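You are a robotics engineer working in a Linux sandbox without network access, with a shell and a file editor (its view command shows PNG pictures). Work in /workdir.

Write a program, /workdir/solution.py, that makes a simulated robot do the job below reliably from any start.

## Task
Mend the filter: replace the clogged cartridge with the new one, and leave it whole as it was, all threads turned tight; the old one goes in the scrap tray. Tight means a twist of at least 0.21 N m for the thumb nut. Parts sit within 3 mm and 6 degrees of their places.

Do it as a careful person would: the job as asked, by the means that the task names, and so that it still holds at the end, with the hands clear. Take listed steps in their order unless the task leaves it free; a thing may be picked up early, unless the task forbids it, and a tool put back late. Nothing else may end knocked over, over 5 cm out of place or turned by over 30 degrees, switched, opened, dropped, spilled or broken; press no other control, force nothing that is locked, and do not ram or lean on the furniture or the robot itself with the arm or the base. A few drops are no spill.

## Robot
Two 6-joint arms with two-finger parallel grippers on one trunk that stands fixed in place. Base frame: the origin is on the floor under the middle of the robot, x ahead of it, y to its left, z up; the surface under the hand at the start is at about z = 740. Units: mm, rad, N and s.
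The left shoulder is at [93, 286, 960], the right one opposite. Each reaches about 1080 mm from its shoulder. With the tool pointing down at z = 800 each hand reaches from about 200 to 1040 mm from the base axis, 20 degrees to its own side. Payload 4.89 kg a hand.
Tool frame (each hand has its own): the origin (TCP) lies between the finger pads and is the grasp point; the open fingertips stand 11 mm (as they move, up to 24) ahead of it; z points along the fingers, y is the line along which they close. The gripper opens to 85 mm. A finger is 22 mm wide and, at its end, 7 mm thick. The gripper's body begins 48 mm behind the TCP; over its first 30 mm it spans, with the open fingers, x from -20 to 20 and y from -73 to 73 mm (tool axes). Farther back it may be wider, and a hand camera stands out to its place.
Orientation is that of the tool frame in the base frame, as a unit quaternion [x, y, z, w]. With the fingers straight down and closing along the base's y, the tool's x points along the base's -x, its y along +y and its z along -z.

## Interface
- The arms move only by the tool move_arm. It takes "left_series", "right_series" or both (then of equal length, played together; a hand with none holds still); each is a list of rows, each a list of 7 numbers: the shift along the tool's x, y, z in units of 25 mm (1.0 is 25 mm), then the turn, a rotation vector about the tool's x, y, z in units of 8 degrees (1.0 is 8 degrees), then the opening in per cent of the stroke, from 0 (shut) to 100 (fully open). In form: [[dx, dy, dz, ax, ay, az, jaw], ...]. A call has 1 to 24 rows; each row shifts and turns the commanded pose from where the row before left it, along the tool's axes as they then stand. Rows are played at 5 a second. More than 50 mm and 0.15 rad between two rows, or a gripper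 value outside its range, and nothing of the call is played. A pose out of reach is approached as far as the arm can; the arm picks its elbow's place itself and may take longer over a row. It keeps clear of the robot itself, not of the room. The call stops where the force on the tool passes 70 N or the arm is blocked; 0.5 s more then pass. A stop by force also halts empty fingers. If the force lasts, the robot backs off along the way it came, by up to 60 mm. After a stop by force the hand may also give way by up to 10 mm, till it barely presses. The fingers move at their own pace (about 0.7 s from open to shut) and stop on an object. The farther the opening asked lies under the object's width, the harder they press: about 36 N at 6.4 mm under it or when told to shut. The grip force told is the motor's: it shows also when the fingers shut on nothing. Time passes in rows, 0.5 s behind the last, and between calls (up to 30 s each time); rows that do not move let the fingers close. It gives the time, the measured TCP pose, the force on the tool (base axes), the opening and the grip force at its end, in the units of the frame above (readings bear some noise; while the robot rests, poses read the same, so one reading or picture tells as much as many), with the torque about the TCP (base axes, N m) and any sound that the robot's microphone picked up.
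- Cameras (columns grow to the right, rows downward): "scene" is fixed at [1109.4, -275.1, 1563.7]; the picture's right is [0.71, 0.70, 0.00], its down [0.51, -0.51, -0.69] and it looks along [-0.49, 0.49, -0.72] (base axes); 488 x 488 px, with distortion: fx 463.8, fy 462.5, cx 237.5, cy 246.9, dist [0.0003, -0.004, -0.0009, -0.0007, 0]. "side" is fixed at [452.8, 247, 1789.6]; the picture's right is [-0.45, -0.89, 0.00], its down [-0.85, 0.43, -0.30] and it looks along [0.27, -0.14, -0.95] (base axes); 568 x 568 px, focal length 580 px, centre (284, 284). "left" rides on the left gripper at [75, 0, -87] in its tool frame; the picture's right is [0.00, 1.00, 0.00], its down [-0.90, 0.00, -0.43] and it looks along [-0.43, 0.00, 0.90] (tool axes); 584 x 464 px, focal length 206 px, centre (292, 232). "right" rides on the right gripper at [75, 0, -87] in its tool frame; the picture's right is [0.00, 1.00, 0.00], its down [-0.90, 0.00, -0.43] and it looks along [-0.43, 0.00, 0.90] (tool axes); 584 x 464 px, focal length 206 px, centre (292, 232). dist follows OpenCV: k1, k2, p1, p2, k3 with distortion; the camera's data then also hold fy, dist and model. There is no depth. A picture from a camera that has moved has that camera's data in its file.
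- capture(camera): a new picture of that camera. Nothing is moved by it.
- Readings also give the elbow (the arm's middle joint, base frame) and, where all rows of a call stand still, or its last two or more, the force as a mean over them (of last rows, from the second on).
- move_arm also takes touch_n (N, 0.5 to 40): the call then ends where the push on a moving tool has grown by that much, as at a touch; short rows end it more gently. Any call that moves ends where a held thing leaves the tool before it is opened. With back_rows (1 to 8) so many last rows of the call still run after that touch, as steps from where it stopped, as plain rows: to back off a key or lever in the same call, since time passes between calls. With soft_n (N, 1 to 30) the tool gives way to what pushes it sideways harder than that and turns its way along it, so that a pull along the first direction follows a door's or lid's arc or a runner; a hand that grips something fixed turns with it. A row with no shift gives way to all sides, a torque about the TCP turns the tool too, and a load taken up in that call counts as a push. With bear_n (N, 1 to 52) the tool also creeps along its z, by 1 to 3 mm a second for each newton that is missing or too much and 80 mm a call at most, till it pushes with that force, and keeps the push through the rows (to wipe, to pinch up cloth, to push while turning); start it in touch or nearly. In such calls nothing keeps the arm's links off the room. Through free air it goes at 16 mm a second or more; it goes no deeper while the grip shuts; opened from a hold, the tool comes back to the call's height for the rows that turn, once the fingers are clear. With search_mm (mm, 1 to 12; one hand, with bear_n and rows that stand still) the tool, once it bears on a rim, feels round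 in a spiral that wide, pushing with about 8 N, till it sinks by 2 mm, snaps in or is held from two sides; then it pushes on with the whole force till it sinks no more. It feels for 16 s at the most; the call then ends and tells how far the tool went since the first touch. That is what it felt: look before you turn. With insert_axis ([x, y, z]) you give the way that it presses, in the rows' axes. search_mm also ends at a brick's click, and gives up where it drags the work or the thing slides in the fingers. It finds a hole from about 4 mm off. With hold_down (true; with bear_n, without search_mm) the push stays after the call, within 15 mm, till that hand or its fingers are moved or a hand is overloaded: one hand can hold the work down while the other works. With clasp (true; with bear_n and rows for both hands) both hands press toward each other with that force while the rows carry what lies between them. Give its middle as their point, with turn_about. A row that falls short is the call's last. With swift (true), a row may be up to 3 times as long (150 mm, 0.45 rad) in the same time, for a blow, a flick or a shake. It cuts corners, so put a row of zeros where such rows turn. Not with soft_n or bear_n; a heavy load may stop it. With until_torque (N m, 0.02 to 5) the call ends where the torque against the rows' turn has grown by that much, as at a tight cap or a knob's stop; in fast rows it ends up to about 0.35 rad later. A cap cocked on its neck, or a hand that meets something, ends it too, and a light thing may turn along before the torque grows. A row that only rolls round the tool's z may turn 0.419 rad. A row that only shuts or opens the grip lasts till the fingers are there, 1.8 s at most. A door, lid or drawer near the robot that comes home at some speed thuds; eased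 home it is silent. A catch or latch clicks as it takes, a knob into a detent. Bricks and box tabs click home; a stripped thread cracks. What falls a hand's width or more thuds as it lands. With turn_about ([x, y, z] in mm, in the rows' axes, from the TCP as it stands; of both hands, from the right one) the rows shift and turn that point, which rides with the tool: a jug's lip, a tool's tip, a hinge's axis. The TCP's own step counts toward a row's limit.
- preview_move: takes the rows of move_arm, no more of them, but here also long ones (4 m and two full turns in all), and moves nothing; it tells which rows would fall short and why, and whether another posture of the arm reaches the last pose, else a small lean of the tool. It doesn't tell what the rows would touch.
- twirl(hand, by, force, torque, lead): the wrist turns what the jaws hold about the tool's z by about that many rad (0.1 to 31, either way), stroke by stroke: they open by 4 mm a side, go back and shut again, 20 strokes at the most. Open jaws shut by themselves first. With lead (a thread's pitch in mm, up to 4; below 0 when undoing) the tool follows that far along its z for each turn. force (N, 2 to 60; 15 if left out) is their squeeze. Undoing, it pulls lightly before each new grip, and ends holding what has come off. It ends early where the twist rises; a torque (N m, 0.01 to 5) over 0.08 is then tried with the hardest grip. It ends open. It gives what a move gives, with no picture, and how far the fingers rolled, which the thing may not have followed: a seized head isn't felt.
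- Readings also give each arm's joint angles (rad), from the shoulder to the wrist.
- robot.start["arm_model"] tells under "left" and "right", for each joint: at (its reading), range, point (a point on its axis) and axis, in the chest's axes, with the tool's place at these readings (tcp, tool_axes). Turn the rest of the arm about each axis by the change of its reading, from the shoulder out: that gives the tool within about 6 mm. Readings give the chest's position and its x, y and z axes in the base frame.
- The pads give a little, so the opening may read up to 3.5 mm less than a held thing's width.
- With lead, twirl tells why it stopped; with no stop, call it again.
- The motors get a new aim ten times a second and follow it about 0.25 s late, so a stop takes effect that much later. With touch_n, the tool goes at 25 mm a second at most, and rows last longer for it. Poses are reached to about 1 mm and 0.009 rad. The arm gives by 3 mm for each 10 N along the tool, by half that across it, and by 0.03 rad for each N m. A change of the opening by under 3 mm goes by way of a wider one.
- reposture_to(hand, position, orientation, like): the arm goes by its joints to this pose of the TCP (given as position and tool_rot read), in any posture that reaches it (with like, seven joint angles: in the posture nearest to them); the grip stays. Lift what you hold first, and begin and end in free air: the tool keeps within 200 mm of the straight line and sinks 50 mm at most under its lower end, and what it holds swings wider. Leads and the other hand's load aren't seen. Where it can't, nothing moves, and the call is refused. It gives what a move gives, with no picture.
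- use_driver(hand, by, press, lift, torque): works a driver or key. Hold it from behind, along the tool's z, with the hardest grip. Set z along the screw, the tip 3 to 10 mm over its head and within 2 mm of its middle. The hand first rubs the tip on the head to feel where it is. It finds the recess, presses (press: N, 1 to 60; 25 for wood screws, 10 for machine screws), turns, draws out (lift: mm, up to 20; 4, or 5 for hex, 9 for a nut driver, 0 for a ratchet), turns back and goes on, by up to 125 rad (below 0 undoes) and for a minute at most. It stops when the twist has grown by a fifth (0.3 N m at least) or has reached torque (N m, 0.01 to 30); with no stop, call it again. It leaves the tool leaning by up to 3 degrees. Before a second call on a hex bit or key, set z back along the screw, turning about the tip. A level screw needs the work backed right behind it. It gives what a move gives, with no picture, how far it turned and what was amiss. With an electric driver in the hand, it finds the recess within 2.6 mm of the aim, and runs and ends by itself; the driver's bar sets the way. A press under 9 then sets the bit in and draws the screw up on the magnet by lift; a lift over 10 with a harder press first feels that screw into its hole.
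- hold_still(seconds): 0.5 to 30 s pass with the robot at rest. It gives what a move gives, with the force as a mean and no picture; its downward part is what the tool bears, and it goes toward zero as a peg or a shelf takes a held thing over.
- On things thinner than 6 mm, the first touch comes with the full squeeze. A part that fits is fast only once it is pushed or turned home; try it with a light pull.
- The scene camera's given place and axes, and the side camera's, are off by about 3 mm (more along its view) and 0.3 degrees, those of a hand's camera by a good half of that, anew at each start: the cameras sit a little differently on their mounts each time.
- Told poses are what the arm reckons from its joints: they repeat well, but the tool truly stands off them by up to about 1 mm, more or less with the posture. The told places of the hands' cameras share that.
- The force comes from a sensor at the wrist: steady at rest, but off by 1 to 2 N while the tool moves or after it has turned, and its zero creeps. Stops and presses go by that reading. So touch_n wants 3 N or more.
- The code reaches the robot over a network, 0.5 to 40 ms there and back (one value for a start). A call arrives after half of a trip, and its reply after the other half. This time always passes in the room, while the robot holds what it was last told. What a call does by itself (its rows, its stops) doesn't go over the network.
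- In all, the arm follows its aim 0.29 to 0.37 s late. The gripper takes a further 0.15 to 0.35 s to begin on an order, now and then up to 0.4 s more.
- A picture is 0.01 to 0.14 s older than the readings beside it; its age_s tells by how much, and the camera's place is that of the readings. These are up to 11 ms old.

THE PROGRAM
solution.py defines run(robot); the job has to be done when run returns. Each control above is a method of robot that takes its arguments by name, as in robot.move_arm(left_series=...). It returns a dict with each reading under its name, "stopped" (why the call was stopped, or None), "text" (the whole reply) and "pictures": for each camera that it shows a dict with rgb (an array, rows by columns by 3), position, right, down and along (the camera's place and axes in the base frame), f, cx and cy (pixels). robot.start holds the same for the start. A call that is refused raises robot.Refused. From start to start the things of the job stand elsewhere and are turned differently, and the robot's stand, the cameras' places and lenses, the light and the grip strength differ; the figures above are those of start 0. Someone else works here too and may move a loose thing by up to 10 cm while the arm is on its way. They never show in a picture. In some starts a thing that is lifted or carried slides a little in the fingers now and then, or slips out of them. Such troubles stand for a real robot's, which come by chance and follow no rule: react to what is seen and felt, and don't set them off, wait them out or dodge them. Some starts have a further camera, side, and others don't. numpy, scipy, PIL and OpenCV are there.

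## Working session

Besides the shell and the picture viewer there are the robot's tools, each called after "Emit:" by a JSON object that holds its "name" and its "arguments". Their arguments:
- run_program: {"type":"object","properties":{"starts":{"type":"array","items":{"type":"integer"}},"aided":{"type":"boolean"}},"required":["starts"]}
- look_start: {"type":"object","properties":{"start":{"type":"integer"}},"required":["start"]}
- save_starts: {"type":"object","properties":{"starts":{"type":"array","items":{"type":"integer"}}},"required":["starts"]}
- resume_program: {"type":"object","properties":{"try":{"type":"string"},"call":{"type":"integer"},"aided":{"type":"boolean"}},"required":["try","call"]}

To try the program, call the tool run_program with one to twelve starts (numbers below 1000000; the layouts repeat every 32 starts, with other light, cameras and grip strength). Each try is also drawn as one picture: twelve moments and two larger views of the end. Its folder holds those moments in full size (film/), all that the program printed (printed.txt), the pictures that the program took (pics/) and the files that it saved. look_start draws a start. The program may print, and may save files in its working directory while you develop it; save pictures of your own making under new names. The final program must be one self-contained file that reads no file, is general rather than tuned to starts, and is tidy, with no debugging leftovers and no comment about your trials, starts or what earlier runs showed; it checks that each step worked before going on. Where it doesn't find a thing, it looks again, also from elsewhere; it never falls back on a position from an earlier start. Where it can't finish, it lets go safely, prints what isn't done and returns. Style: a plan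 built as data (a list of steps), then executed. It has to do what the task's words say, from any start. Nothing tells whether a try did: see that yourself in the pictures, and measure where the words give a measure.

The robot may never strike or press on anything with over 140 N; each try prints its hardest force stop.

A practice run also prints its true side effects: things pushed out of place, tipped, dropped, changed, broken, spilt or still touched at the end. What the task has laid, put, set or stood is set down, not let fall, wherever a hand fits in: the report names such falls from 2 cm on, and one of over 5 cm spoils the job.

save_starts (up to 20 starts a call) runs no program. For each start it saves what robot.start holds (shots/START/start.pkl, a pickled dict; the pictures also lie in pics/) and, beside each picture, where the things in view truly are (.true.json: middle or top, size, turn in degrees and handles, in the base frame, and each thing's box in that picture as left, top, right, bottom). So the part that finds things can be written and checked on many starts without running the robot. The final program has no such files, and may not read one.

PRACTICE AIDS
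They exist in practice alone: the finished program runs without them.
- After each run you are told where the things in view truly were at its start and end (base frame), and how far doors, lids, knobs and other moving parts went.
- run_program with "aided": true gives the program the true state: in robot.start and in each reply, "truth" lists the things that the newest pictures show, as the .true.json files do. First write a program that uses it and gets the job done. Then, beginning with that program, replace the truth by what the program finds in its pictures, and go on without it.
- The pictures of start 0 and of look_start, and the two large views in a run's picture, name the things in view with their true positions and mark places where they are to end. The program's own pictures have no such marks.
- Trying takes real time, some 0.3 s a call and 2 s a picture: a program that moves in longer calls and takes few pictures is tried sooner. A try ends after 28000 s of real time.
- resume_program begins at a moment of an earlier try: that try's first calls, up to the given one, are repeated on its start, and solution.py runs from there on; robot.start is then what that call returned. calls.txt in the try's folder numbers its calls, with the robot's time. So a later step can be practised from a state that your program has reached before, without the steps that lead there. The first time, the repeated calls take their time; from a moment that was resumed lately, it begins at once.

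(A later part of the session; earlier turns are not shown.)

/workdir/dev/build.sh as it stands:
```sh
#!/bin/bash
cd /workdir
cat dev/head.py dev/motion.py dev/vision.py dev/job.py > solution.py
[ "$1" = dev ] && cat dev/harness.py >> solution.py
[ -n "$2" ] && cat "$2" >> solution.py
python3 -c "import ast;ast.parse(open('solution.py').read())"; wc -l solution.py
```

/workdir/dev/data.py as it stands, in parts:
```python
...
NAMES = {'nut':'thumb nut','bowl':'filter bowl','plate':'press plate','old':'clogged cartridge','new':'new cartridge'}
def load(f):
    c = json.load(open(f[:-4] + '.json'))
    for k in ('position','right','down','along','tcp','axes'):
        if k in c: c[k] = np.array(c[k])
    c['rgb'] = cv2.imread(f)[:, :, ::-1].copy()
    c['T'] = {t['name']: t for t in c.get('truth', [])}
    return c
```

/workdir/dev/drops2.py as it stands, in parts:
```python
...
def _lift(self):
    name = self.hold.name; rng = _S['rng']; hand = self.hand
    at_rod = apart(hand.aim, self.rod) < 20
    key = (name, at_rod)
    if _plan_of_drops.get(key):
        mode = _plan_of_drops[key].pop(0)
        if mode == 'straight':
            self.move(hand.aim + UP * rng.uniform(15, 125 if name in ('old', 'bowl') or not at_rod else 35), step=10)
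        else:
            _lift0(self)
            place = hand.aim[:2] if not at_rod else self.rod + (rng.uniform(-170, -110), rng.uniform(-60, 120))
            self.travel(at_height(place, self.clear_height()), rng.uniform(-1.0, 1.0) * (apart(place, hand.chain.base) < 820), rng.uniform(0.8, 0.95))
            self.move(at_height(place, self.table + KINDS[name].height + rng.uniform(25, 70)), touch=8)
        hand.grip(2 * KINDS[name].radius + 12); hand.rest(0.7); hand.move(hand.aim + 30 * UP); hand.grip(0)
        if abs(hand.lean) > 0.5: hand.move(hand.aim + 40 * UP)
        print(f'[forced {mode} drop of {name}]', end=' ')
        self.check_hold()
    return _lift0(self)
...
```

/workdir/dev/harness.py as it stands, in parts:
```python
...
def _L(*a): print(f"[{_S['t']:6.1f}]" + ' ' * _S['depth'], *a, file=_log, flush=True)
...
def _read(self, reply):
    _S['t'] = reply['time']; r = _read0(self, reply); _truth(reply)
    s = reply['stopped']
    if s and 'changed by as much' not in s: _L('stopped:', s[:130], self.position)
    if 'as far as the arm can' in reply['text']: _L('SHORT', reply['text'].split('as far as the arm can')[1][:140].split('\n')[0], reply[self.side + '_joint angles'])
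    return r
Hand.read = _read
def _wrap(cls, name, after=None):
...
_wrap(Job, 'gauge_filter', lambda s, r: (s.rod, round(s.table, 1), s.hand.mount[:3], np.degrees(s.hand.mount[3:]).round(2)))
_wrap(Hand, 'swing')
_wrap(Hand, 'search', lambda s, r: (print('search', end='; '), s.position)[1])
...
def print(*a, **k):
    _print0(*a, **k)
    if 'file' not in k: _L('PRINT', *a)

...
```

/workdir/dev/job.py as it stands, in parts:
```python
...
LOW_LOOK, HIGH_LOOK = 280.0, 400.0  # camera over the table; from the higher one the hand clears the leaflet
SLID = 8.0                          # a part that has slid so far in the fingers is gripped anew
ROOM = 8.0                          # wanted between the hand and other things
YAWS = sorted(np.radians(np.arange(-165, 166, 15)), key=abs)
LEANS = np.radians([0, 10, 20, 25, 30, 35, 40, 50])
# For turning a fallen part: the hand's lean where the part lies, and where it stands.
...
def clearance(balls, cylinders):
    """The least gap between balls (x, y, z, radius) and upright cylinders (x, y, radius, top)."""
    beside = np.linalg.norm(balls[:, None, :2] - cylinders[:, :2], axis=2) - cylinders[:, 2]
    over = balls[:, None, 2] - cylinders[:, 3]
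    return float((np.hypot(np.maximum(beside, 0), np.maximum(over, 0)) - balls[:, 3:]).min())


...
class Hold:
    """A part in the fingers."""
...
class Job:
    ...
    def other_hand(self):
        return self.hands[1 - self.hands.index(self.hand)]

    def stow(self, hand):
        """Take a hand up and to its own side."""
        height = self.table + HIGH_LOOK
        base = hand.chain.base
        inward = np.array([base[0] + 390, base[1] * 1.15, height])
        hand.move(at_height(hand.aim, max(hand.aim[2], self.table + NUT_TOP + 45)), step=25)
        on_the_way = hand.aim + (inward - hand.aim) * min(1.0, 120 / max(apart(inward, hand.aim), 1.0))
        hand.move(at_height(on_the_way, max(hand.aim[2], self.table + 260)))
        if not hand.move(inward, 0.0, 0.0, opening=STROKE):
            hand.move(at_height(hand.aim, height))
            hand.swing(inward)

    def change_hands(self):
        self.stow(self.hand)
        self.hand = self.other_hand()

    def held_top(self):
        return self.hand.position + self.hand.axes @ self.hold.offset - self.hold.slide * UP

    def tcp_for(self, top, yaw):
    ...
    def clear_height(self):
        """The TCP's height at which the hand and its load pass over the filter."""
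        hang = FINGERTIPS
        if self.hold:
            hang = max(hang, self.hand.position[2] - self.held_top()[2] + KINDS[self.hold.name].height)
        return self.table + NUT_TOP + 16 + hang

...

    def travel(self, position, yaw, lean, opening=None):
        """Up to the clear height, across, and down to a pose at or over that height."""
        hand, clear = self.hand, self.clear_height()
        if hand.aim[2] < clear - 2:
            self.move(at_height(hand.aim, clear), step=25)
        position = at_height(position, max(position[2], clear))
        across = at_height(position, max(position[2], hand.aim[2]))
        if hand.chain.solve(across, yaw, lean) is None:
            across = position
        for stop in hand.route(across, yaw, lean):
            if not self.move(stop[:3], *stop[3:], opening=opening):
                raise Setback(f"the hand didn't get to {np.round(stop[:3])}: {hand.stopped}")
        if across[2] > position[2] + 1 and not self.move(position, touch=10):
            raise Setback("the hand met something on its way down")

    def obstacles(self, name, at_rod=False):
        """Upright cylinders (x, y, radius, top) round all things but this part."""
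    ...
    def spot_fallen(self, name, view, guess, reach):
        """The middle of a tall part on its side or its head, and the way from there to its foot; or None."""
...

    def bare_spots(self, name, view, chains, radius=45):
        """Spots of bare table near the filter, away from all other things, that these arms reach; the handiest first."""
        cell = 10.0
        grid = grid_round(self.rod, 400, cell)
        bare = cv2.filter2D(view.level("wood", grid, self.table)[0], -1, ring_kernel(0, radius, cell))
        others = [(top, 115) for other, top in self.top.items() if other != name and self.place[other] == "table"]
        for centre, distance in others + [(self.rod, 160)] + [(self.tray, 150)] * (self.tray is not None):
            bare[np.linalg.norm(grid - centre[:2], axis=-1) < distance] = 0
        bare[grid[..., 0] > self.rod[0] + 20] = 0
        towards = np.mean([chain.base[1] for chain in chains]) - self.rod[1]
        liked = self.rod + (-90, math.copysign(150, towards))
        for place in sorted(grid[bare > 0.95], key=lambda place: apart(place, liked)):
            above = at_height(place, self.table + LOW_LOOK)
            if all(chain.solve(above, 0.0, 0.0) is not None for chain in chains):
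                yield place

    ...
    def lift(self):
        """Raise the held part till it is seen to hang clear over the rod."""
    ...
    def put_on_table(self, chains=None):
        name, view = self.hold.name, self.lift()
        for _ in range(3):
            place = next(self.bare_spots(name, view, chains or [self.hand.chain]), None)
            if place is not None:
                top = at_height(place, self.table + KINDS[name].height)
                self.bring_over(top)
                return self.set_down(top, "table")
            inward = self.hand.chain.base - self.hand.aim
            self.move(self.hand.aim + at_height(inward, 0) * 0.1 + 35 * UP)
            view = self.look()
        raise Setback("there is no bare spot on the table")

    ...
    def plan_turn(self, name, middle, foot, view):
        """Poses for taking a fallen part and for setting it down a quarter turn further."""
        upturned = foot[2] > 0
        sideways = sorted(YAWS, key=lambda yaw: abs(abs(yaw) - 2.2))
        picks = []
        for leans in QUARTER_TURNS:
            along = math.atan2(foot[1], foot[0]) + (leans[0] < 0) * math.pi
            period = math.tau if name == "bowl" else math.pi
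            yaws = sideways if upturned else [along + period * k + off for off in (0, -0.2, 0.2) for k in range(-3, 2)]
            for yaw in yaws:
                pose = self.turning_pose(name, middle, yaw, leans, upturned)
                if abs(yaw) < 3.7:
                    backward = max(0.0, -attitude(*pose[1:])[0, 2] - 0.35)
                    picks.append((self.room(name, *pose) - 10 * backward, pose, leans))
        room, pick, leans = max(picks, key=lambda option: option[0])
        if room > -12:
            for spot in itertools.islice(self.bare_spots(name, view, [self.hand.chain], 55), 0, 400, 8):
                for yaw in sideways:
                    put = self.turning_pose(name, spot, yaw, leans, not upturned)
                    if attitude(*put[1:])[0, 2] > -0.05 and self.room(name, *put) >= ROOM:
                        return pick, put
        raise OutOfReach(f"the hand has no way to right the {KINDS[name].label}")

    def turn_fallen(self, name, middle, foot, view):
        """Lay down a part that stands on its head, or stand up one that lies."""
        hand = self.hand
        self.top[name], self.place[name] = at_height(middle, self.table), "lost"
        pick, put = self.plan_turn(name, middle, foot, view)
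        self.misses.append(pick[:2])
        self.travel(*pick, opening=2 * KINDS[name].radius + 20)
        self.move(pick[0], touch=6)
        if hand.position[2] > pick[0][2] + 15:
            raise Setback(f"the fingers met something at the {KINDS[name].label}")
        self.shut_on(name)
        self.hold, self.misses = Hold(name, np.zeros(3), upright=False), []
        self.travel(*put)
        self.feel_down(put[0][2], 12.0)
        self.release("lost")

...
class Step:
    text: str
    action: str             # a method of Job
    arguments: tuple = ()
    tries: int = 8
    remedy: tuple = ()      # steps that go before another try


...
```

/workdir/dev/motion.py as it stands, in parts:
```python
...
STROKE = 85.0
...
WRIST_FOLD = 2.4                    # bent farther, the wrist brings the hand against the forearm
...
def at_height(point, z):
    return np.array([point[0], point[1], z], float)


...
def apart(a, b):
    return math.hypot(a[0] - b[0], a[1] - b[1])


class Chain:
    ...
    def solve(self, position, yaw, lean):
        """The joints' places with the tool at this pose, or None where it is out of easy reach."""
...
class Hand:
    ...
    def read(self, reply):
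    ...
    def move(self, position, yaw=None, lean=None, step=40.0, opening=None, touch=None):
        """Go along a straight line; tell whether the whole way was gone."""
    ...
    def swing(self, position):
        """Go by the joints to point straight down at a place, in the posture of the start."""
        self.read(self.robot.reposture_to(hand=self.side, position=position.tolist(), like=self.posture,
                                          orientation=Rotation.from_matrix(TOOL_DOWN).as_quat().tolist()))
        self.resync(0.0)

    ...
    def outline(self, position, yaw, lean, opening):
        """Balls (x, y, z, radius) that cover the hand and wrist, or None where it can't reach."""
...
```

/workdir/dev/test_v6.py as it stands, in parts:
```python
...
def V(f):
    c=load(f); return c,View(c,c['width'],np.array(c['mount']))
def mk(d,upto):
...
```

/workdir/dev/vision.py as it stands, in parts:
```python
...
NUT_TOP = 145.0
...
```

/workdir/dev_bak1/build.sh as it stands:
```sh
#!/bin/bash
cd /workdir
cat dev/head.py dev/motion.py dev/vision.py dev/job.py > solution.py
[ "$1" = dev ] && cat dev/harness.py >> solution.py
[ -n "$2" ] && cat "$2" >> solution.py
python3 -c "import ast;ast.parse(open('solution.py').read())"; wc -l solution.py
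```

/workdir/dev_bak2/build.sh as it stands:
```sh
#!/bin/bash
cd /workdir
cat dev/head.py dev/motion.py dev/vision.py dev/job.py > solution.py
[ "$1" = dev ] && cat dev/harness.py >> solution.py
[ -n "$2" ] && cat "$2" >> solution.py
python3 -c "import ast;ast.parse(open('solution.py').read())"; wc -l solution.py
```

```bash
cd /workdir; grep -n "plan_turn\|SHORT\|stopped\|swing\|PRINT" runs/019_start98/log.txt | cut -c1-300; echo =====; grep -n "put the filter bowl on the filter" -B7 runs/019_start117/log.txt | cut -c1-200
```

```text
1:[   5.6]  stopped: stopped in row 7 (right hand): the arm was blocked (forearm on something outside); the commanded pose is now the measured one [ 451.4 -413.2 1145.8]
2:[   8.6]   stopped: stopped (right hand): the arm was blocked (forearm on something outside); the commanded pose is now the measured one [ 452.  -416.9 1139.2]
3:[   8.6]  swing [ 450.1 -483.2 1140. ]  -> None
21:[ 288.4]   stopped: it has come off its thread and is still held [809.8 249.7 904.9]
32:[ 327.8]  PRINT [forced straight drop of bowl]
33:[ 327.8] PRINT put the filter bowl aside: the filter bowl slipped out of the fingers
57:[ 426.6]   PRINT [forced straight drop of old]
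58:[ 426.6] PRINT put the clogged cartridge in the scrap tray: the clogged cartridge slipped out of the fingers
80:[ 496.6] PRINT put the new cartridge on the filter: the new cartridge isn't where it was
89:[ 543.6]  PRINT [forced tilt drop of new]
90:[ 543.6] PRINT put the new cartridge on the filter: the new cartridge slipped out of the fingers
122:[ 674.0]  PRINT [forced tilt drop of bowl]
123:[ 674.0] PRINT put the filter bowl on the filter: the filter bowl slipped out of the fingers
134:[ 699.0]  plan_turn bowl [734.7 406.2] [ 1.  -0.2 -0. ]  -> ((array([710.7, 411.3, 768.9]), np.float64(-0.2094395102393195), np.float64(0.3490658503988659)), (array([760.1, 480. , 810.9]), np.float64(2.0943951023931953), np.float64(-1.2217304763960306)))
157:[ 992.9]  stopped: the twist at the wrist rose to the torque asked for [810.1 249.8 894. ]
160:[1007.2] PRINT The filter is mended.
=====
121-[ 683.5] shift plate rod  -> None
122-[ 686.1]  look v058 l [832.5 299.2 933.7] [0. 0.] 
123-[ 686.1]  spot bowl [757.4 298.9 833.6]  -> [757.5 298.9 833.6] err [ 0.5 -0.1  0.1] tilt 0
124-[ 686.1]  choose_grip bowl [757.5 298.9 833.6] rod  -> [0. 0.]
125-[ 692.3]  look v059 l [757.4 299.3 871.9] [0. 0.] 
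126-[ 698.1]  look v060 l [757.1 299.  823.6] [0. 0.] bowl w56.8 slide 0.2 err [ 0.4 -1.  -0.1] tilt 0
127-[ 701.5]  stopped: stopped in row 14 (left hand): the held thing left the tool; the commanded pose is now the measured one [757.4 299.1 938.6]
128:[ 701.5] PRINT put the filter bowl on the filter: the filter bowl slipped out of the fingers
129-[ 706.0]  find_on_rod bowl  -> None
130-[ 719.0]  look v061 l [832.9 299.4 933.8] [0. 0.] 
131-[ 719.0]  spot bowl [757.4 299.1 740.6]  -> [758.1 299.8 833.6] err [ 0.1 -0.2  0.1] tilt 0
132-[ 719.0]  choose_grip bowl [758.1 299.8 833.6] rod  -> [0. 0.]
133-[ 725.2]  look v062 l [758.6 299.7 871.2] [0. 0.] 
134-[ 731.0]  look v063 l [757.8 299.9 823.6] [0. 0.] bowl w56.8 slide 0.2 err [-0.2 -1.1 -0.1] tilt 0
135-[ 738.9]  PRINT [forced straight drop of bowl]
136:[ 738.9] PRINT put the filter bowl on the filter: the filter bowl slipped out of the fingers
137-[ 743.4]  find_on_rod bowl  -> None
138-[ 756.4]  look v064 l [832.6 300.1 934.2] [0. 0.] 
139-[ 756.4]  spot bowl [757.6 300.1 740.6]  -> [759.1 300.4 833.6] err [ 0.1 -0.6  0.1] tilt 0
140-[ 756.4]  choose_grip bowl [759.1 300.4 833.6] rod  -> [0. 0.]
141-[ 762.4]  look v065 l [759.8 300.8 871.8] [0. 0.] 
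142-[ 768.2]  look v066 l [758.9 300.4 823.8] [0. 0.] bowl w57.1 slide 0.8 err [ 0.2 -0.6 -0.6] tilt 0
143-[ 772.5]  stopped: stopped in row 17 (left hand): the held thing left the tool; the commanded pose is now the measured one [759.5 300.4 979. ]
144:[ 772.5] PRINT put the filter bowl on the filter: the filter bowl slipped out of the fingers
--
151-[ 799.7]  look v069 l [758.  287.4 871.5] [0. 0.] 
152-[ 808.2]  look v070 l [758.  287.9 823.3] [0. 0.] bowl w57.1 slide 0.5 err [-0.1 -0.1 -0.4] tilt 0
153-[ 813.4]  look v071 l [757.4 287.9 985.4] [0. 0.] bowl w56.8 slide 25.2 err [-0.7 -0.1  1. ] tilt 1
154-[ 815.9]  look v072 l [ 757.5  287.6 1009.2] [0. 0.] bowl w56.8 slide 25.8 err [-0.6 -0.4  0.3] tilt 1
155-[ 825.7]   look v073 l [758.2 287.7 849.2] [ 0. -0.] bowl w56.8 slide 25.8 err [-0.9 -0.3  0.3] tilt 1
156-[ 825.7]  sink [757.9 287.9 833.1]  -> 0.650000000000091
157-[ 828.8]  release table  -> None
158:[ 828.8] PRINT put the filter bowl on the filter: the filter bowl has slid too far in the fingers
159-[ 846.3]  look v074 l [832.7 288.3 933.8] [0. 0.] 
160-[ 846.3]  spot bowl [758.1 287.7 833.8]  -> [758.6 287.1 833.6] err [-0.4  0.1  0.1] tilt 0
161-[ 846.3]  choose_grip bowl [758.6 287.1 833.6] rod  -> [0. 0.]
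162-[ 853.0]  look v075 l [759.  287.4 871.9] [0. 0.] 
163-[ 858.9]  look v076 l [758.3 287.1 823.7] [0. 0.] bowl w56.8 slide 0.2 err [ 0.5 -0.9 -0.1] tilt 0
164-[ 861.1]  stopped: stopped in row 9 (left hand): the held thing left the tool; the commanded pose is now the measured one [758.6 287.2 883.9]
165:[ 861.1] PRINT put the filter bowl on the filter: the filter bowl slipped out of the fingers
```

View /workdir/runs/019_start98/film.png

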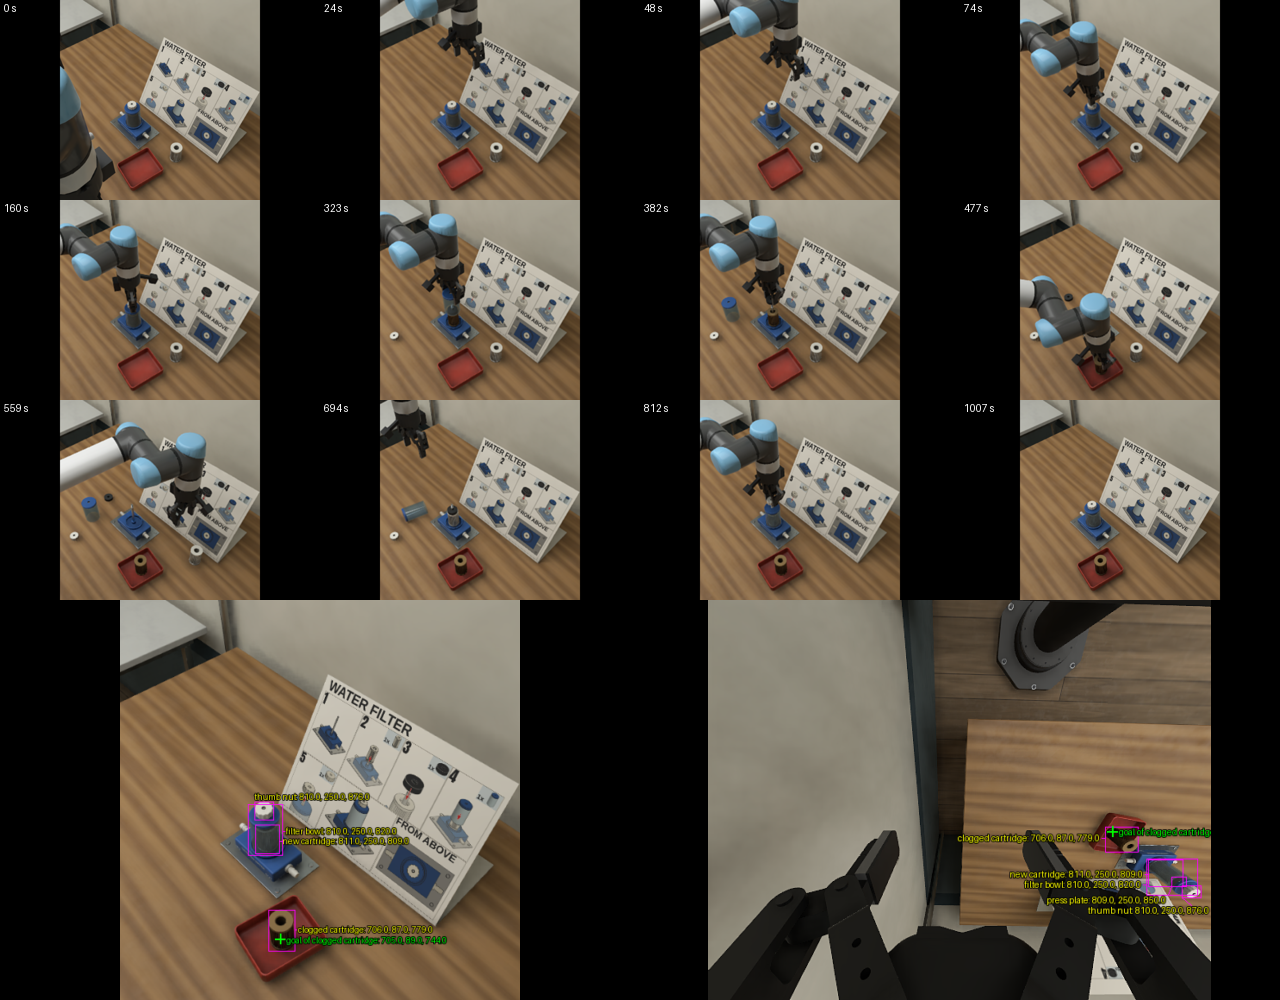

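```bash
cd /workdir; grep -l "blocked" runs/*/log.txt | while read f; do echo $f $(grep "blocked" $f | cut -c1-170 | head -2); done; ls shots | tr '\n' ' '; python3 - <<'E'
import pickle,glob,numpy as np
for d in sorted(glob.glob('shots/*'),key=lambda x:int(x.split('/')[1])):
    s=pickle.load(open(d+'/start.pkl','rb')); print(d,s['left_position'],s['right_position'],s['left_elbow'],s['right_elbow'],list(s['pictures']))
E
```

```text
runs/015_start34/log.txt [ 5.1] stopped: stopped in row 8 (right hand): the arm was blocked (forearm on something outside); the commanded pose is now the measured one [ 452.3 -412.8 1143.7]
runs/015_start35/log.txt [ 4.9] stopped: stopped in row 7 (right hand): the arm was blocked (forearm on something outside); the commanded pose is now the measured one [ 466.8 -421.5 1137.5]
runs/015_start44/log.txt [ 5.6] stopped: stopped in row 7 (right hand): the arm was blocked (forearm on something outside); the commanded pose is now the measured one [ 465.3 -410.7 1132.5]
runs/015_start50/log.txt [ 5.9] stopped: stopped in row 8 (right hand): the arm was blocked (forearm on something outside); the commanded pose is now the measured one [ 452.1 -412.9 1140. ]
runs/016_start66/log.txt [ 5.8] stopped: stopped in row 8 (right hand): the arm was blocked (forearm on something outside); the commanded pose is now the measured one [ 464.2 -410.5 1132.6]
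runs/017_start98/log.txt [ 4.8] stopped: stopped in row 7 (right hand): the arm was blocked (forearm on something outside); the commanded pose is now the measured one [ 452.4 -424.2 1146.4]
runs/019_start98/log.txt [ 5.6] stopped: stopped in row 7 (right hand): the arm was blocked (forearm on something outside); the commanded pose is now the measured one [ 451.4 -413.2 1145.8] [ 8.6] stopped: stopped (right hand): the arm was blocked (forearm on something outside); the commanded pose is now the measured one [ 452. -416.9 1139.2]
0 1 10 11 12 13 14 15 16 17 18 19 2 20 21 3 4 5 6 7 8 9 shots/0 [624.2, 419.9, 1135.6] [548.8, -113.9, 1117.9] [115.9, 426.0, 1380.9] [123.9, -390.8, 1379.1] ['scene', 'right', 'left', 'side']
shots/1 [649.0, 215.2, 1064.0] [519.0, -212.1, 1164.7] [180.1, 399.2, 1367.1] [52.8, -414.2, 1385.2] ['scene', 'right', 'left', 'side']
shots/2 [573.1, 478.7, 1143.1] [539.6, -152.8, 1129.1] [69.1, 416.2, 1385.1] [97.8, -403.1, 1382.8] ['scene', 'right', 'left', 'side']
shots/3 [625.0, 471.2, 1153.4] [550.9, -101.1, 1104.9] [119.0, 433.1, 1381.2] [132.1, -387.0, 1378.1] ['scene', 'right', 'left', 'side']
shots/4 [574.4, 287.0, 1118.0] [529.7, -182.9, 1173.1] [83.0, 413.1, 1383.8] [76.0, -409.0, 1385.1] ['scene', 'right', 'left', 'side']
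shots/5 [592.4, 347.3, 1108.5] [547.0, -122.6, 1151.4] [89.9, 416.0, 1384.1] [118.1, -394.0, 1380.0] ['scene', 'right', 'left', 'side']
shots/6 [486.2, 278.9, 1085.7] [622.5, -183.2, 1081.1] [0.1, 414.1, 1380.9] [164.0, -393.8, 1371.1] ['scene', 'right', 'left', 'side']
shots/7 [569.0, 266.5, 1099.0] [519.9, -209.7, 1134.6] [84.9, 412.1, 1384.1] [53.9, -414.2, 1384.9] ['scene', 'right', 'left', 'side']
shots/8 [661.4, 378.5, 1085.7] [512.7, -225.4, 1172.1] [158.2, 428.0, 1372.9] [43.1, -415.2, 1384.9] ['scene', 'right', 'left', 'side']
shots/9 [563.6, 357.0, 1123.0] [551.0, -100.6, 1090.0] [58.9, 413.0, 1385.0] [133.9, -386.1, 1377.2] ['scene', 'right', 'left', 'side']
shots/10 [483.2, 284.0, 1164.8] [548.7, -113.1, 1075.6] [-7.0, 413.1, 1380.1] [126.9, -389.8, 1379.0] ['scene', 'right', 'left', 'side']
shots/11 [630.4, 334.5, 1069.0] [547.4, -120.1, 1125.0] [135.3, 419.0, 1377.8] [119.0, -393.2, 1379.9] ['scene', 'right', 'left', 'side']
shots/12 [627.4, 395.5, 1134.1] [550.3, -111.2, 1143.1] [120.0, 424.9, 1381.1] [124.9, -390.2, 1379.1] ['scene', 'right', 'left', 'side']
shots/13 [515.7, 317.4, 1108.4] [529.0, -183.8, 1134.2] [17.9, 410.0, 1383.1] [74.1, -410.0, 1384.9] ['scene', 'right', 'left', 'side']
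shots/14 [568.5, 243.0, 1086.5] [562.7, -226.6, 1151.9] [93.0, 410.0, 1384.0] [89.0, -410.1, 1384.0] ['scene', 'right', 'left', 'side']
shots/15 [534.5, 270.2, 1129.0] [545.4, -127.7, 1092.8] [46.9, 413.1, 1385.1] [116.0, -394.9, 1381.1] ['scene', 'right', 'left', 'side']
shots/16 [544.8, 298.5, 1152.5] [540.7, -147.2, 1140.7] [50.0, 412.9, 1385.2] [100.8, -401.3, 1382.9] ['scene', 'right', 'left', 'side']
shots/17 [625.8, 451.6, 1087.8] [552.5, -92.8, 1102.5] [120.9, 431.0, 1380.1] [136.9, -384.1, 1375.9] ['scene', 'right', 'left', 'side']
shots/18 [635.1, 410.0, 1095.2] [467.7, -77.3, 1138.6] [128.8, 428.0, 1378.9] [78.1, -403.0, 1384.0] ['scene', 'right', 'left', 'side']
shots/19 [610.3, 337.1, 1114.3] [570.9, -213.8, 1168.9] [109.0, 418.1, 1382.1] [102.1, -407.0, 1382.9] ['scene', 'right', 'left', 'side']
shots/20 [493.0, 266.7, 1154.4] [545.8, -128.2, 1129.6] [7.9, 414.9, 1381.9] [114.1, -396.1, 1381.1] ['scene', 'right', 'left', 'side']
shots/21 [553.8, 348.2, 1064.5] [528.4, -186.3, 1161.0] [58.0, 413.0, 1385.0] [72.8, -409.9, 1384.8] ['scene', 'right', 'left', 'side']
```

```bash
cd /workdir; ls shots/2/pics; python3 - <<'E'
import cv2,glob,numpy as np,json
t=[]
for s in (2,3,12,18):
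    for cam in ('scene','right'):
        im=cv2.imread(glob.glob(f'shots/{s}/pics/*_{cam}.png')[0]); t.append(cv2.resize(im,(390,350)))
cv2.imwrite('/tmp/m.png',np.vstack([np.hstack(t[0::2]),np.hstack(t[1::2])]))
for s in range(22):
    T={}
    for f in glob.glob(f'shots/{s}/pics/*.true.json'):
        j=json.load(open(f)); j=j.get('things',j) if isinstance(j,dict) else j
        for x in j: T[x['name']]=x.get('centre',x.get('top'))
    print(s,{k[:9]:[round(a) for a in v[:2]] for k,v in T.items() if k in('filter bowl','scrap','new cartridge')}, [k for k in T if k not in('filter bowl','scrap','new cartridge','scrap tray','thumb nut','press plate','clogged cartridge','leaflet')])
E
```

```text
000_left.json
000_left.png
000_left.true.json
000_right.json
000_right.png
000_right.true.json
000_scene.json
000_scene.png
000_scene.true.json
000_side.json
000_side.png
000_side.true.json
0 {'new cartr': [730, 32], 'filter bo': [810, 200], 'scrap': [621, 23]} []
1 {'new cartr': [776, -47], 'filter bo': [760, 100], 'scrap': [657, -268]} []
2 {'new cartr': [833, 41], 'filter bo': [810, 250], 'scrap': [705, 89]} []
3 {'new cartr': [644, 321], 'filter bo': [760, 250], 'scrap': [737, -19]} []
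4 {'new cartr': [723, 53], 'filter bo': [810, 150], 'scrap': [906, -97]} []
5 {'new cartr': [768, 277], 'filter bo': [860, 200], 'scrap': [797, -69]} []
6 {'new cartr': [901, 121], 'filter bo': [810, 200], 'scrap': [743, -30]} []
7 {'new cartr': [803, -37], 'filter bo': [760, 100], 'scrap': [754, -166]} []
8 {'new cartr': [654, 30], 'filter bo': [760, 150], 'scrap': [729, -169]} []
9 {'new cartr': [808, 223], 'filter bo': [910, 200], 'scrap': [774, -78]} []
10 {'new cartr': [778, -5], 'filter bo': [810, 150], 'scrap': [648, 22]} []
11 {'new cartr': [883, 37], 'filter bo': [760, 150], 'scrap': [606, -7]} []
12 {'new cartr': [695, 188], 'filter bo': [810, 250], 'scrap': [679, -59]} []
13 {'new cartr': [870, 190], 'filter bo': [760, 150], 'scrap': [685, -71]} []
14 {'new cartr': [905, 50], 'filter bo': [810, 100], 'scrap': [646, 34]} []
15 {'new cartr': [921, -54], 'filter bo': [860, 150], 'scrap': [787, -97]} []
16 {'new cartr': [969, 37], 'filter bo': [860, 100], 'scrap': [887, -94]} []
17 {'new cartr': [857, 94], 'filter bo': [760, 200], 'scrap': [617, 59]} []
18 {'new cartr': [645, 93], 'filter bo': [760, 250], 'scrap': [709, -106]} []
19 {'new cartr': [808, 9], 'filter bo': [810, 200], 'scrap': [759, -158]} []
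20 {'new cartr': [690, 114], 'filter bo': [610, 100], 'scrap': [477, -174]} []
21 {'new cartr': [846, -9], 'filter bo': [810, 150], 'scrap': [844, -162]} []
```

View /tmp/m.png

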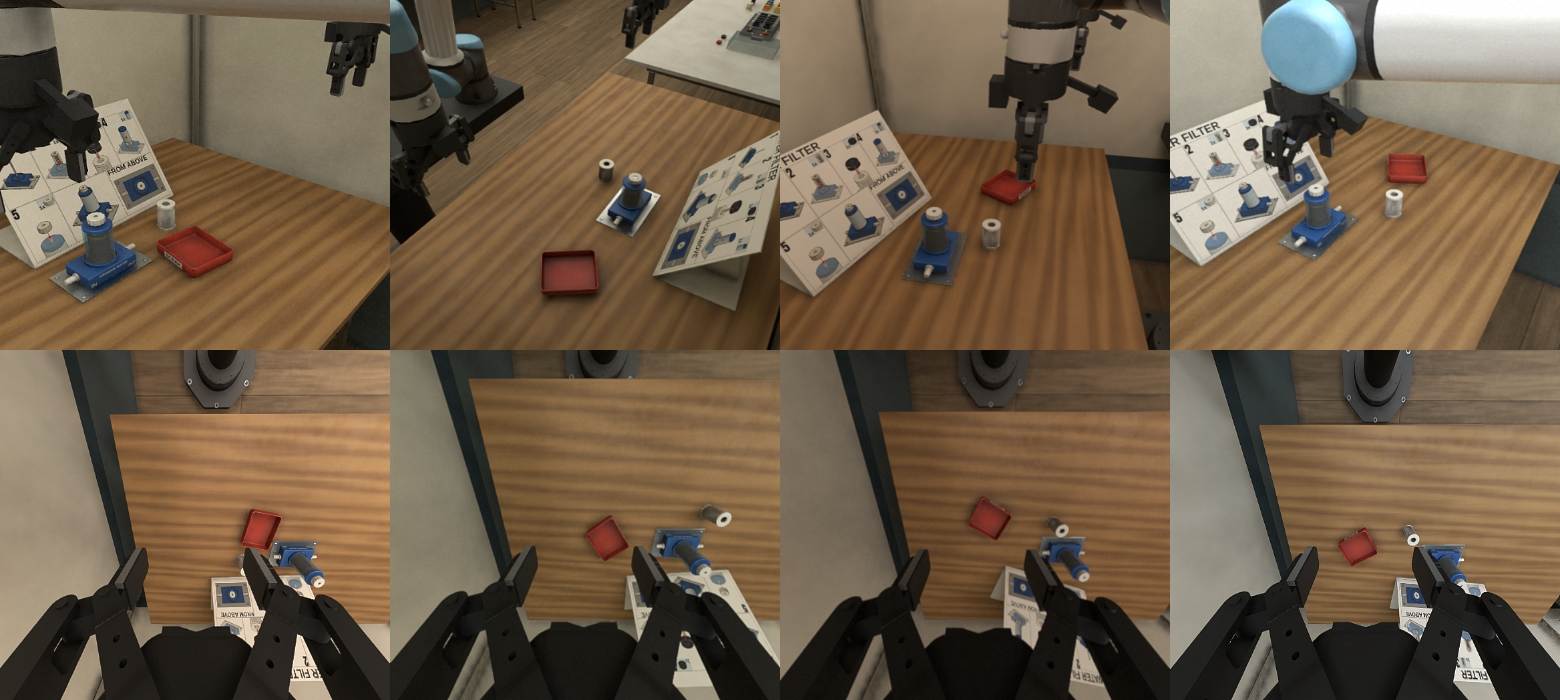

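```bash
cd /workdir; python3 - <<'E'
def sub(path, old, new):
    s=open(path).read(); assert s.count(old)==1, (path, old, s.count(old)); open(path,'w').write(s.replace(old,new))
m,j,v='dev/motion.py','dev/job.py','dev/vision.py'
s=open(j).read()
a=s.index('    def stow(self, hand):'); b=s.index('    def change_hands')
s=s[:a]+'''    def stow(self, hand):
        """Take a hand up and in, with the arm straight ahead of its shoulder and so within the robot's width."""
        base = hand.chain.base
        parked = np.array([base[0] + 350, base[1] * 0.7, self.table + HIGH_LOOK])
        hand.move(at_height(hand.aim, max(hand.aim[2], self.table + NUT_TOP + 45)), step=25)
        on_the_way = hand.aim + (parked - hand.aim) * min(1.0, 120 / max(apart(parked, hand.aim), 1.0))
        hand.move(at_height(on_the_way, max(hand.aim[2], self.table + 260)))
        if not hand.move(parked, 0.0, 0.0, opening=STROKE) and not hand.stopped:
            hand.move(at_height(hand.aim, parked[2]))
            hand.swing(parked)

    def make_way(self, position):
        """Move the idle hand aside for the working one, gently and no farther than needed."""
        idle = self.other_hand()
        if apart(idle.aim, position) < HANDS_APART - 10:
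            aside = math.sqrt(HANDS_APART ** 2 - (position[0] - idle.aim[0]) ** 2)
            idle.move(np.array([idle.aim[0], position[1] + math.copysign(aside, idle.chain.base[1]), idle.aim[2]]), touch=5)

'''+s[b:]
open(j,'w').write(s)
sub(j,'''ROOM = 8.0                          # wanted between the hand and other things
''','''ROOM = 8.0                          # wanted between the hand and other things
HANDS_APART = 240.0
''')
sub(j,'''    def travel(self, position, yaw, lean, opening=None):
        """Up to the clear height, across, and down to a pose at or over that height."""
        hand, clear = self.hand, self.clear_height()
        if hand.aim[2] < clear - 2:
''','''    def travel(self, position, yaw, lean, opening=None, clear=None):
        """Up to the clear height, across, and down to a pose at or over that height."""
        hand, clear = self.hand, clear or self.clear_height()
        self.make_way(position)
        if hand.aim[2] < clear - 2:
''')
sub(j,'''            if not self.move(stop[:3], *stop[3:], opening=opening):
''','''            if not self.move(stop[:3], *stop[3:], step=20 if self.hold else 40, opening=opening):
''')
sub(j,'''    def bare_spots(self, name, view, chains, radius=45):
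        """Spots of bare table near the filter, away from all other things, that these arms reach; the handiest first."""''',
'''    def bare_spots(self, name, view, chains, liked, radius):
        """Spots of bare table, away from all other things, that these arms reach; the nearest to the liked one first."""''')
sub(j,'''        towards = np.mean([chain.base[1] for chain in chains]) - self.rod[1]
        liked = self.rod + (-90, math.copysign(150, towards))
        for place in sorted''','''        for place in sorted''')
sub(j,'''        name, view = self.hold.name, self.lift()
        for _ in range(3):
            place = next(self.bare_spots(name, view, chains or [self.hand.chain]), None)
''','''        name, view, chains = self.hold.name, self.lift(), chains or [self.hand.chain]
        towards = np.mean([chain.base[1] for chain in chains]) - self.rod[1]
        for _ in range(3):
            place = next(self.bare_spots(name, view, chains, self.rod + (-90, math.copysign(150, towards)), 45), None)
''')
sub(j,'self.bare_spots(name, view, [self.hand.chain], 55), 0, 400, 8)','self.bare_spots(name, view, [self.hand.chain], middle, 55), 0, 600, 8)')
sub(j,'''    def turn_fallen(self, name, middle, foot, view):''','''    def turning_height(self, name, pick, put):
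        """The least height at which the hand and the part in it keep clear of all things between these poses."""
        things = self.obstacles(name)
        for height in np.arange(self.table + 95, self.clear_height(), 30):
            poses = np.linspace(*(np.r_[position[:2], height, yaw, lean] for position, yaw, lean in (pick, put)), 14)
            outlines = ((self.hand.outline(pose[:3], *pose[3:], 60), [[*pose[:3], 80]]) for pose in poses)
            if all(hand is not None and clearance(np.r_[hand, part], things) > ROOM for hand, part in outlines):
                return height
        return self.clear_height()

    def turn_fallen(self, name, middle, foot, view):''')
sub(j,'        self.travel(*put)\n','        self.travel(*put, clear=self.turning_height(name, pick, put))\n')
sub(j,'    tries: int = 8\n','    tries: int = 12\n')
sub('dev/harness.py',"_wrap(Hand, 'swing')","_wrap(Hand, 'swing'); _wrap(Job, 'turning_height', lambda s, r, *a: r - s.table)")
sub('dev/harness.py',"""    if s and 'changed by as much' not in s: _L('stopped:', s[:130], self.position)
""","""    if s and 'changed by as much' not in s: _L('stopped:', s[:130], self.position)
    if s and 'blocked' in s: print('BLOCKED', s[:100], self.position)
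""")
sub('dev/harness.py',"""    if 'as far as the arm can' in reply['text']: _L('SHORT', """,
"""    if 'as far as the arm can' in reply['text']: print('SHORT', self.position, """)
E
cat > /tmp/t.py <<'E'
import sys; sys.argv=['x']
exec(open('/workdir/dev/test_v6.py').read())
job=Job(R)
for h in job.hands:
    b=h.chain.base; p=np.array([b[0]+350,b[1]*0.7,1140]); print(h.side,p,h.chain.solve(p,0,0).round().tolist())
h=job.hands[1]
for p in ([450,-483,1140],[452,-413,1145],[410,-330,1140],[410,-400,1140]): print(p,h.chain.solve(np.array(p,float),0,0)[2:4].round().tolist())
items=[(d,name,int(v)-1) for d in sorted(glob.glob('runs/016*')) for name,v in re.findall(r'(\w+) v(\d+) lean',open(d+'/printed.txt').read()) if name not in('plate','nut')]+[('runs/015_start42','bowl',80),('runs/019_start115','bowl',25),('runs/019_start115','bowl',29),('runs/019_start102','bowl',25),('runs/019_start102','bowl',29),('runs/017_start96','new',103)]
for d,name,n in items:
    job,T=mk(d,n); c,view=V(f'{d}/v{n:03d}.png'); t=c['T'][NAMES[name]]; ce=np.array(t['centre'])
    if t['tilt']<30: continue
    t0=time.time(); f=job.spot_fallen(name,view,ce,200); job.place[name]='lost'
    a,b=job.plan_turn(name,*f,view); job.hold=Hold(name,np.zeros(3),False)
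    print(d[-3:],name,job.rod,f"pick {a[0]} {np.degrees(a[1:])} put {b[0]} {np.degrees(b[1:])} height {job.turning_height(name,a,b)-740:.0f} {time.time()-t0:.1f}s")
E
python3 /tmp/t.py
```

```text
left [ 409.9  294.1 1140. ] [[60.0, 420.0, 960.0], [63.0, 282.0, 960.0], [-84.0, 410.0, 1360.0], [307.0, 419.0, 1382.0], [310.0, 292.0, 1382.0], [410.0, 294.0, 1282.0]]
right [ 409.9 -293.9 1140. ] [[60.0, -420.0, 960.0], [63.0, -282.0, 960.0], [-84.0, -410.0, 1360.0], [307.0, -419.0, 1382.0], [310.0, -292.0, 1382.0], [410.0, -294.0, 1282.0]]
[450, -483, 1140] [[-42.0, -356.0, 1368.0], [301.0, -546.0, 1382.0]]
[452, -413, 1145] [[-54.0, -373.0, 1367.0], [316.0, -501.0, 1387.0]]
[410, -330, 1140] [[-93.0, -393.0, 1356.0], [295.0, -443.0, 1382.0]]
[410, -400, 1140] [[-95.0, -358.0, 1351.0], [274.0, -487.0, 1382.0]]
t64 old [810. 200.] pick [654.3 268.2 769. ] [-42.  20.] put [630. 230. 788.] [120. -70.] height 95 0.6s
t66 old [810. 250.] pick [656.1 505.9 769. ] [-84.  20.] put [610. 520. 788.] [120. -70.] height 95 0.6s
t69 new [860. 200.] pick [715.3 246.  769. ] [-150.   20.] put [680. 170. 788.] [120. -70.] height 95 0.6s
t69 bowl [860. 200.] pick [760.4 481.2 769. ] [72. 20.] put [700. 550. 811.] [120. -70.] height 125 1.3s
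t70 bowl [810. 200.] pick [597. 167. 811.] [135. -70.] put [520.  155.5 769. ] [90. 20.] height 95 1.5s
t75 bowl [760. 150.] pick [618.4 169.1 769. ] [84. 20.] put [540. 190. 811.] [120. -70.] height 95 1.5s
t78 bowl [810. 100.] pick [676. 497. 811.] [120. -70.] put [600.  494.5 769. ] [-90.  20.] height 95 1.6s
t81 bowl [760. 200.] pick [599.1 212.3 769. ] [48. 20.] put [520. 230. 811.] [120. -70.] height 95 1.4s
t42 bowl [810. 150.] pick [750.  376.5 769. ] [-90.  20.] put [830. 350. 811.] [120. -70.] height 95 1.3s
115 bowl [810. 200.] pick [562.5 105.1 769. ] [-12.  20.] put [590.  20. 811.] [120. -70.] height 95 1.3s
115 bowl [810. 200.] pick [652.2 217.8 769. ] [60. 20.] put [580. 250. 811.] [120. -70.] height 95 1.4s
102 bowl [810. 200.] pick [832. 443. 811.] [120. -70.] put [830.  544.5 769. ] [-90.  20.] height 95 1.6s
102 bowl [810. 200.] pick [745. 327. 769.] [90. 20.] put [820. 360. 811.] [120. -70.] height 125 1.3s
t96 new [810. 200.] pick [737.   45.1 769. ] [-144.   20.] put [620. 210. 788.] [120. -70.] height 125 1.9s
```

```bash
cd /workdir; sed -i 's/rng.uniform(0.8, 0.95))/rng.uniform(0.6, 0.68))/' dev/drops2.py; dev/build.sh dev dev/drops2.py
```

```text
1390 solution.py
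```

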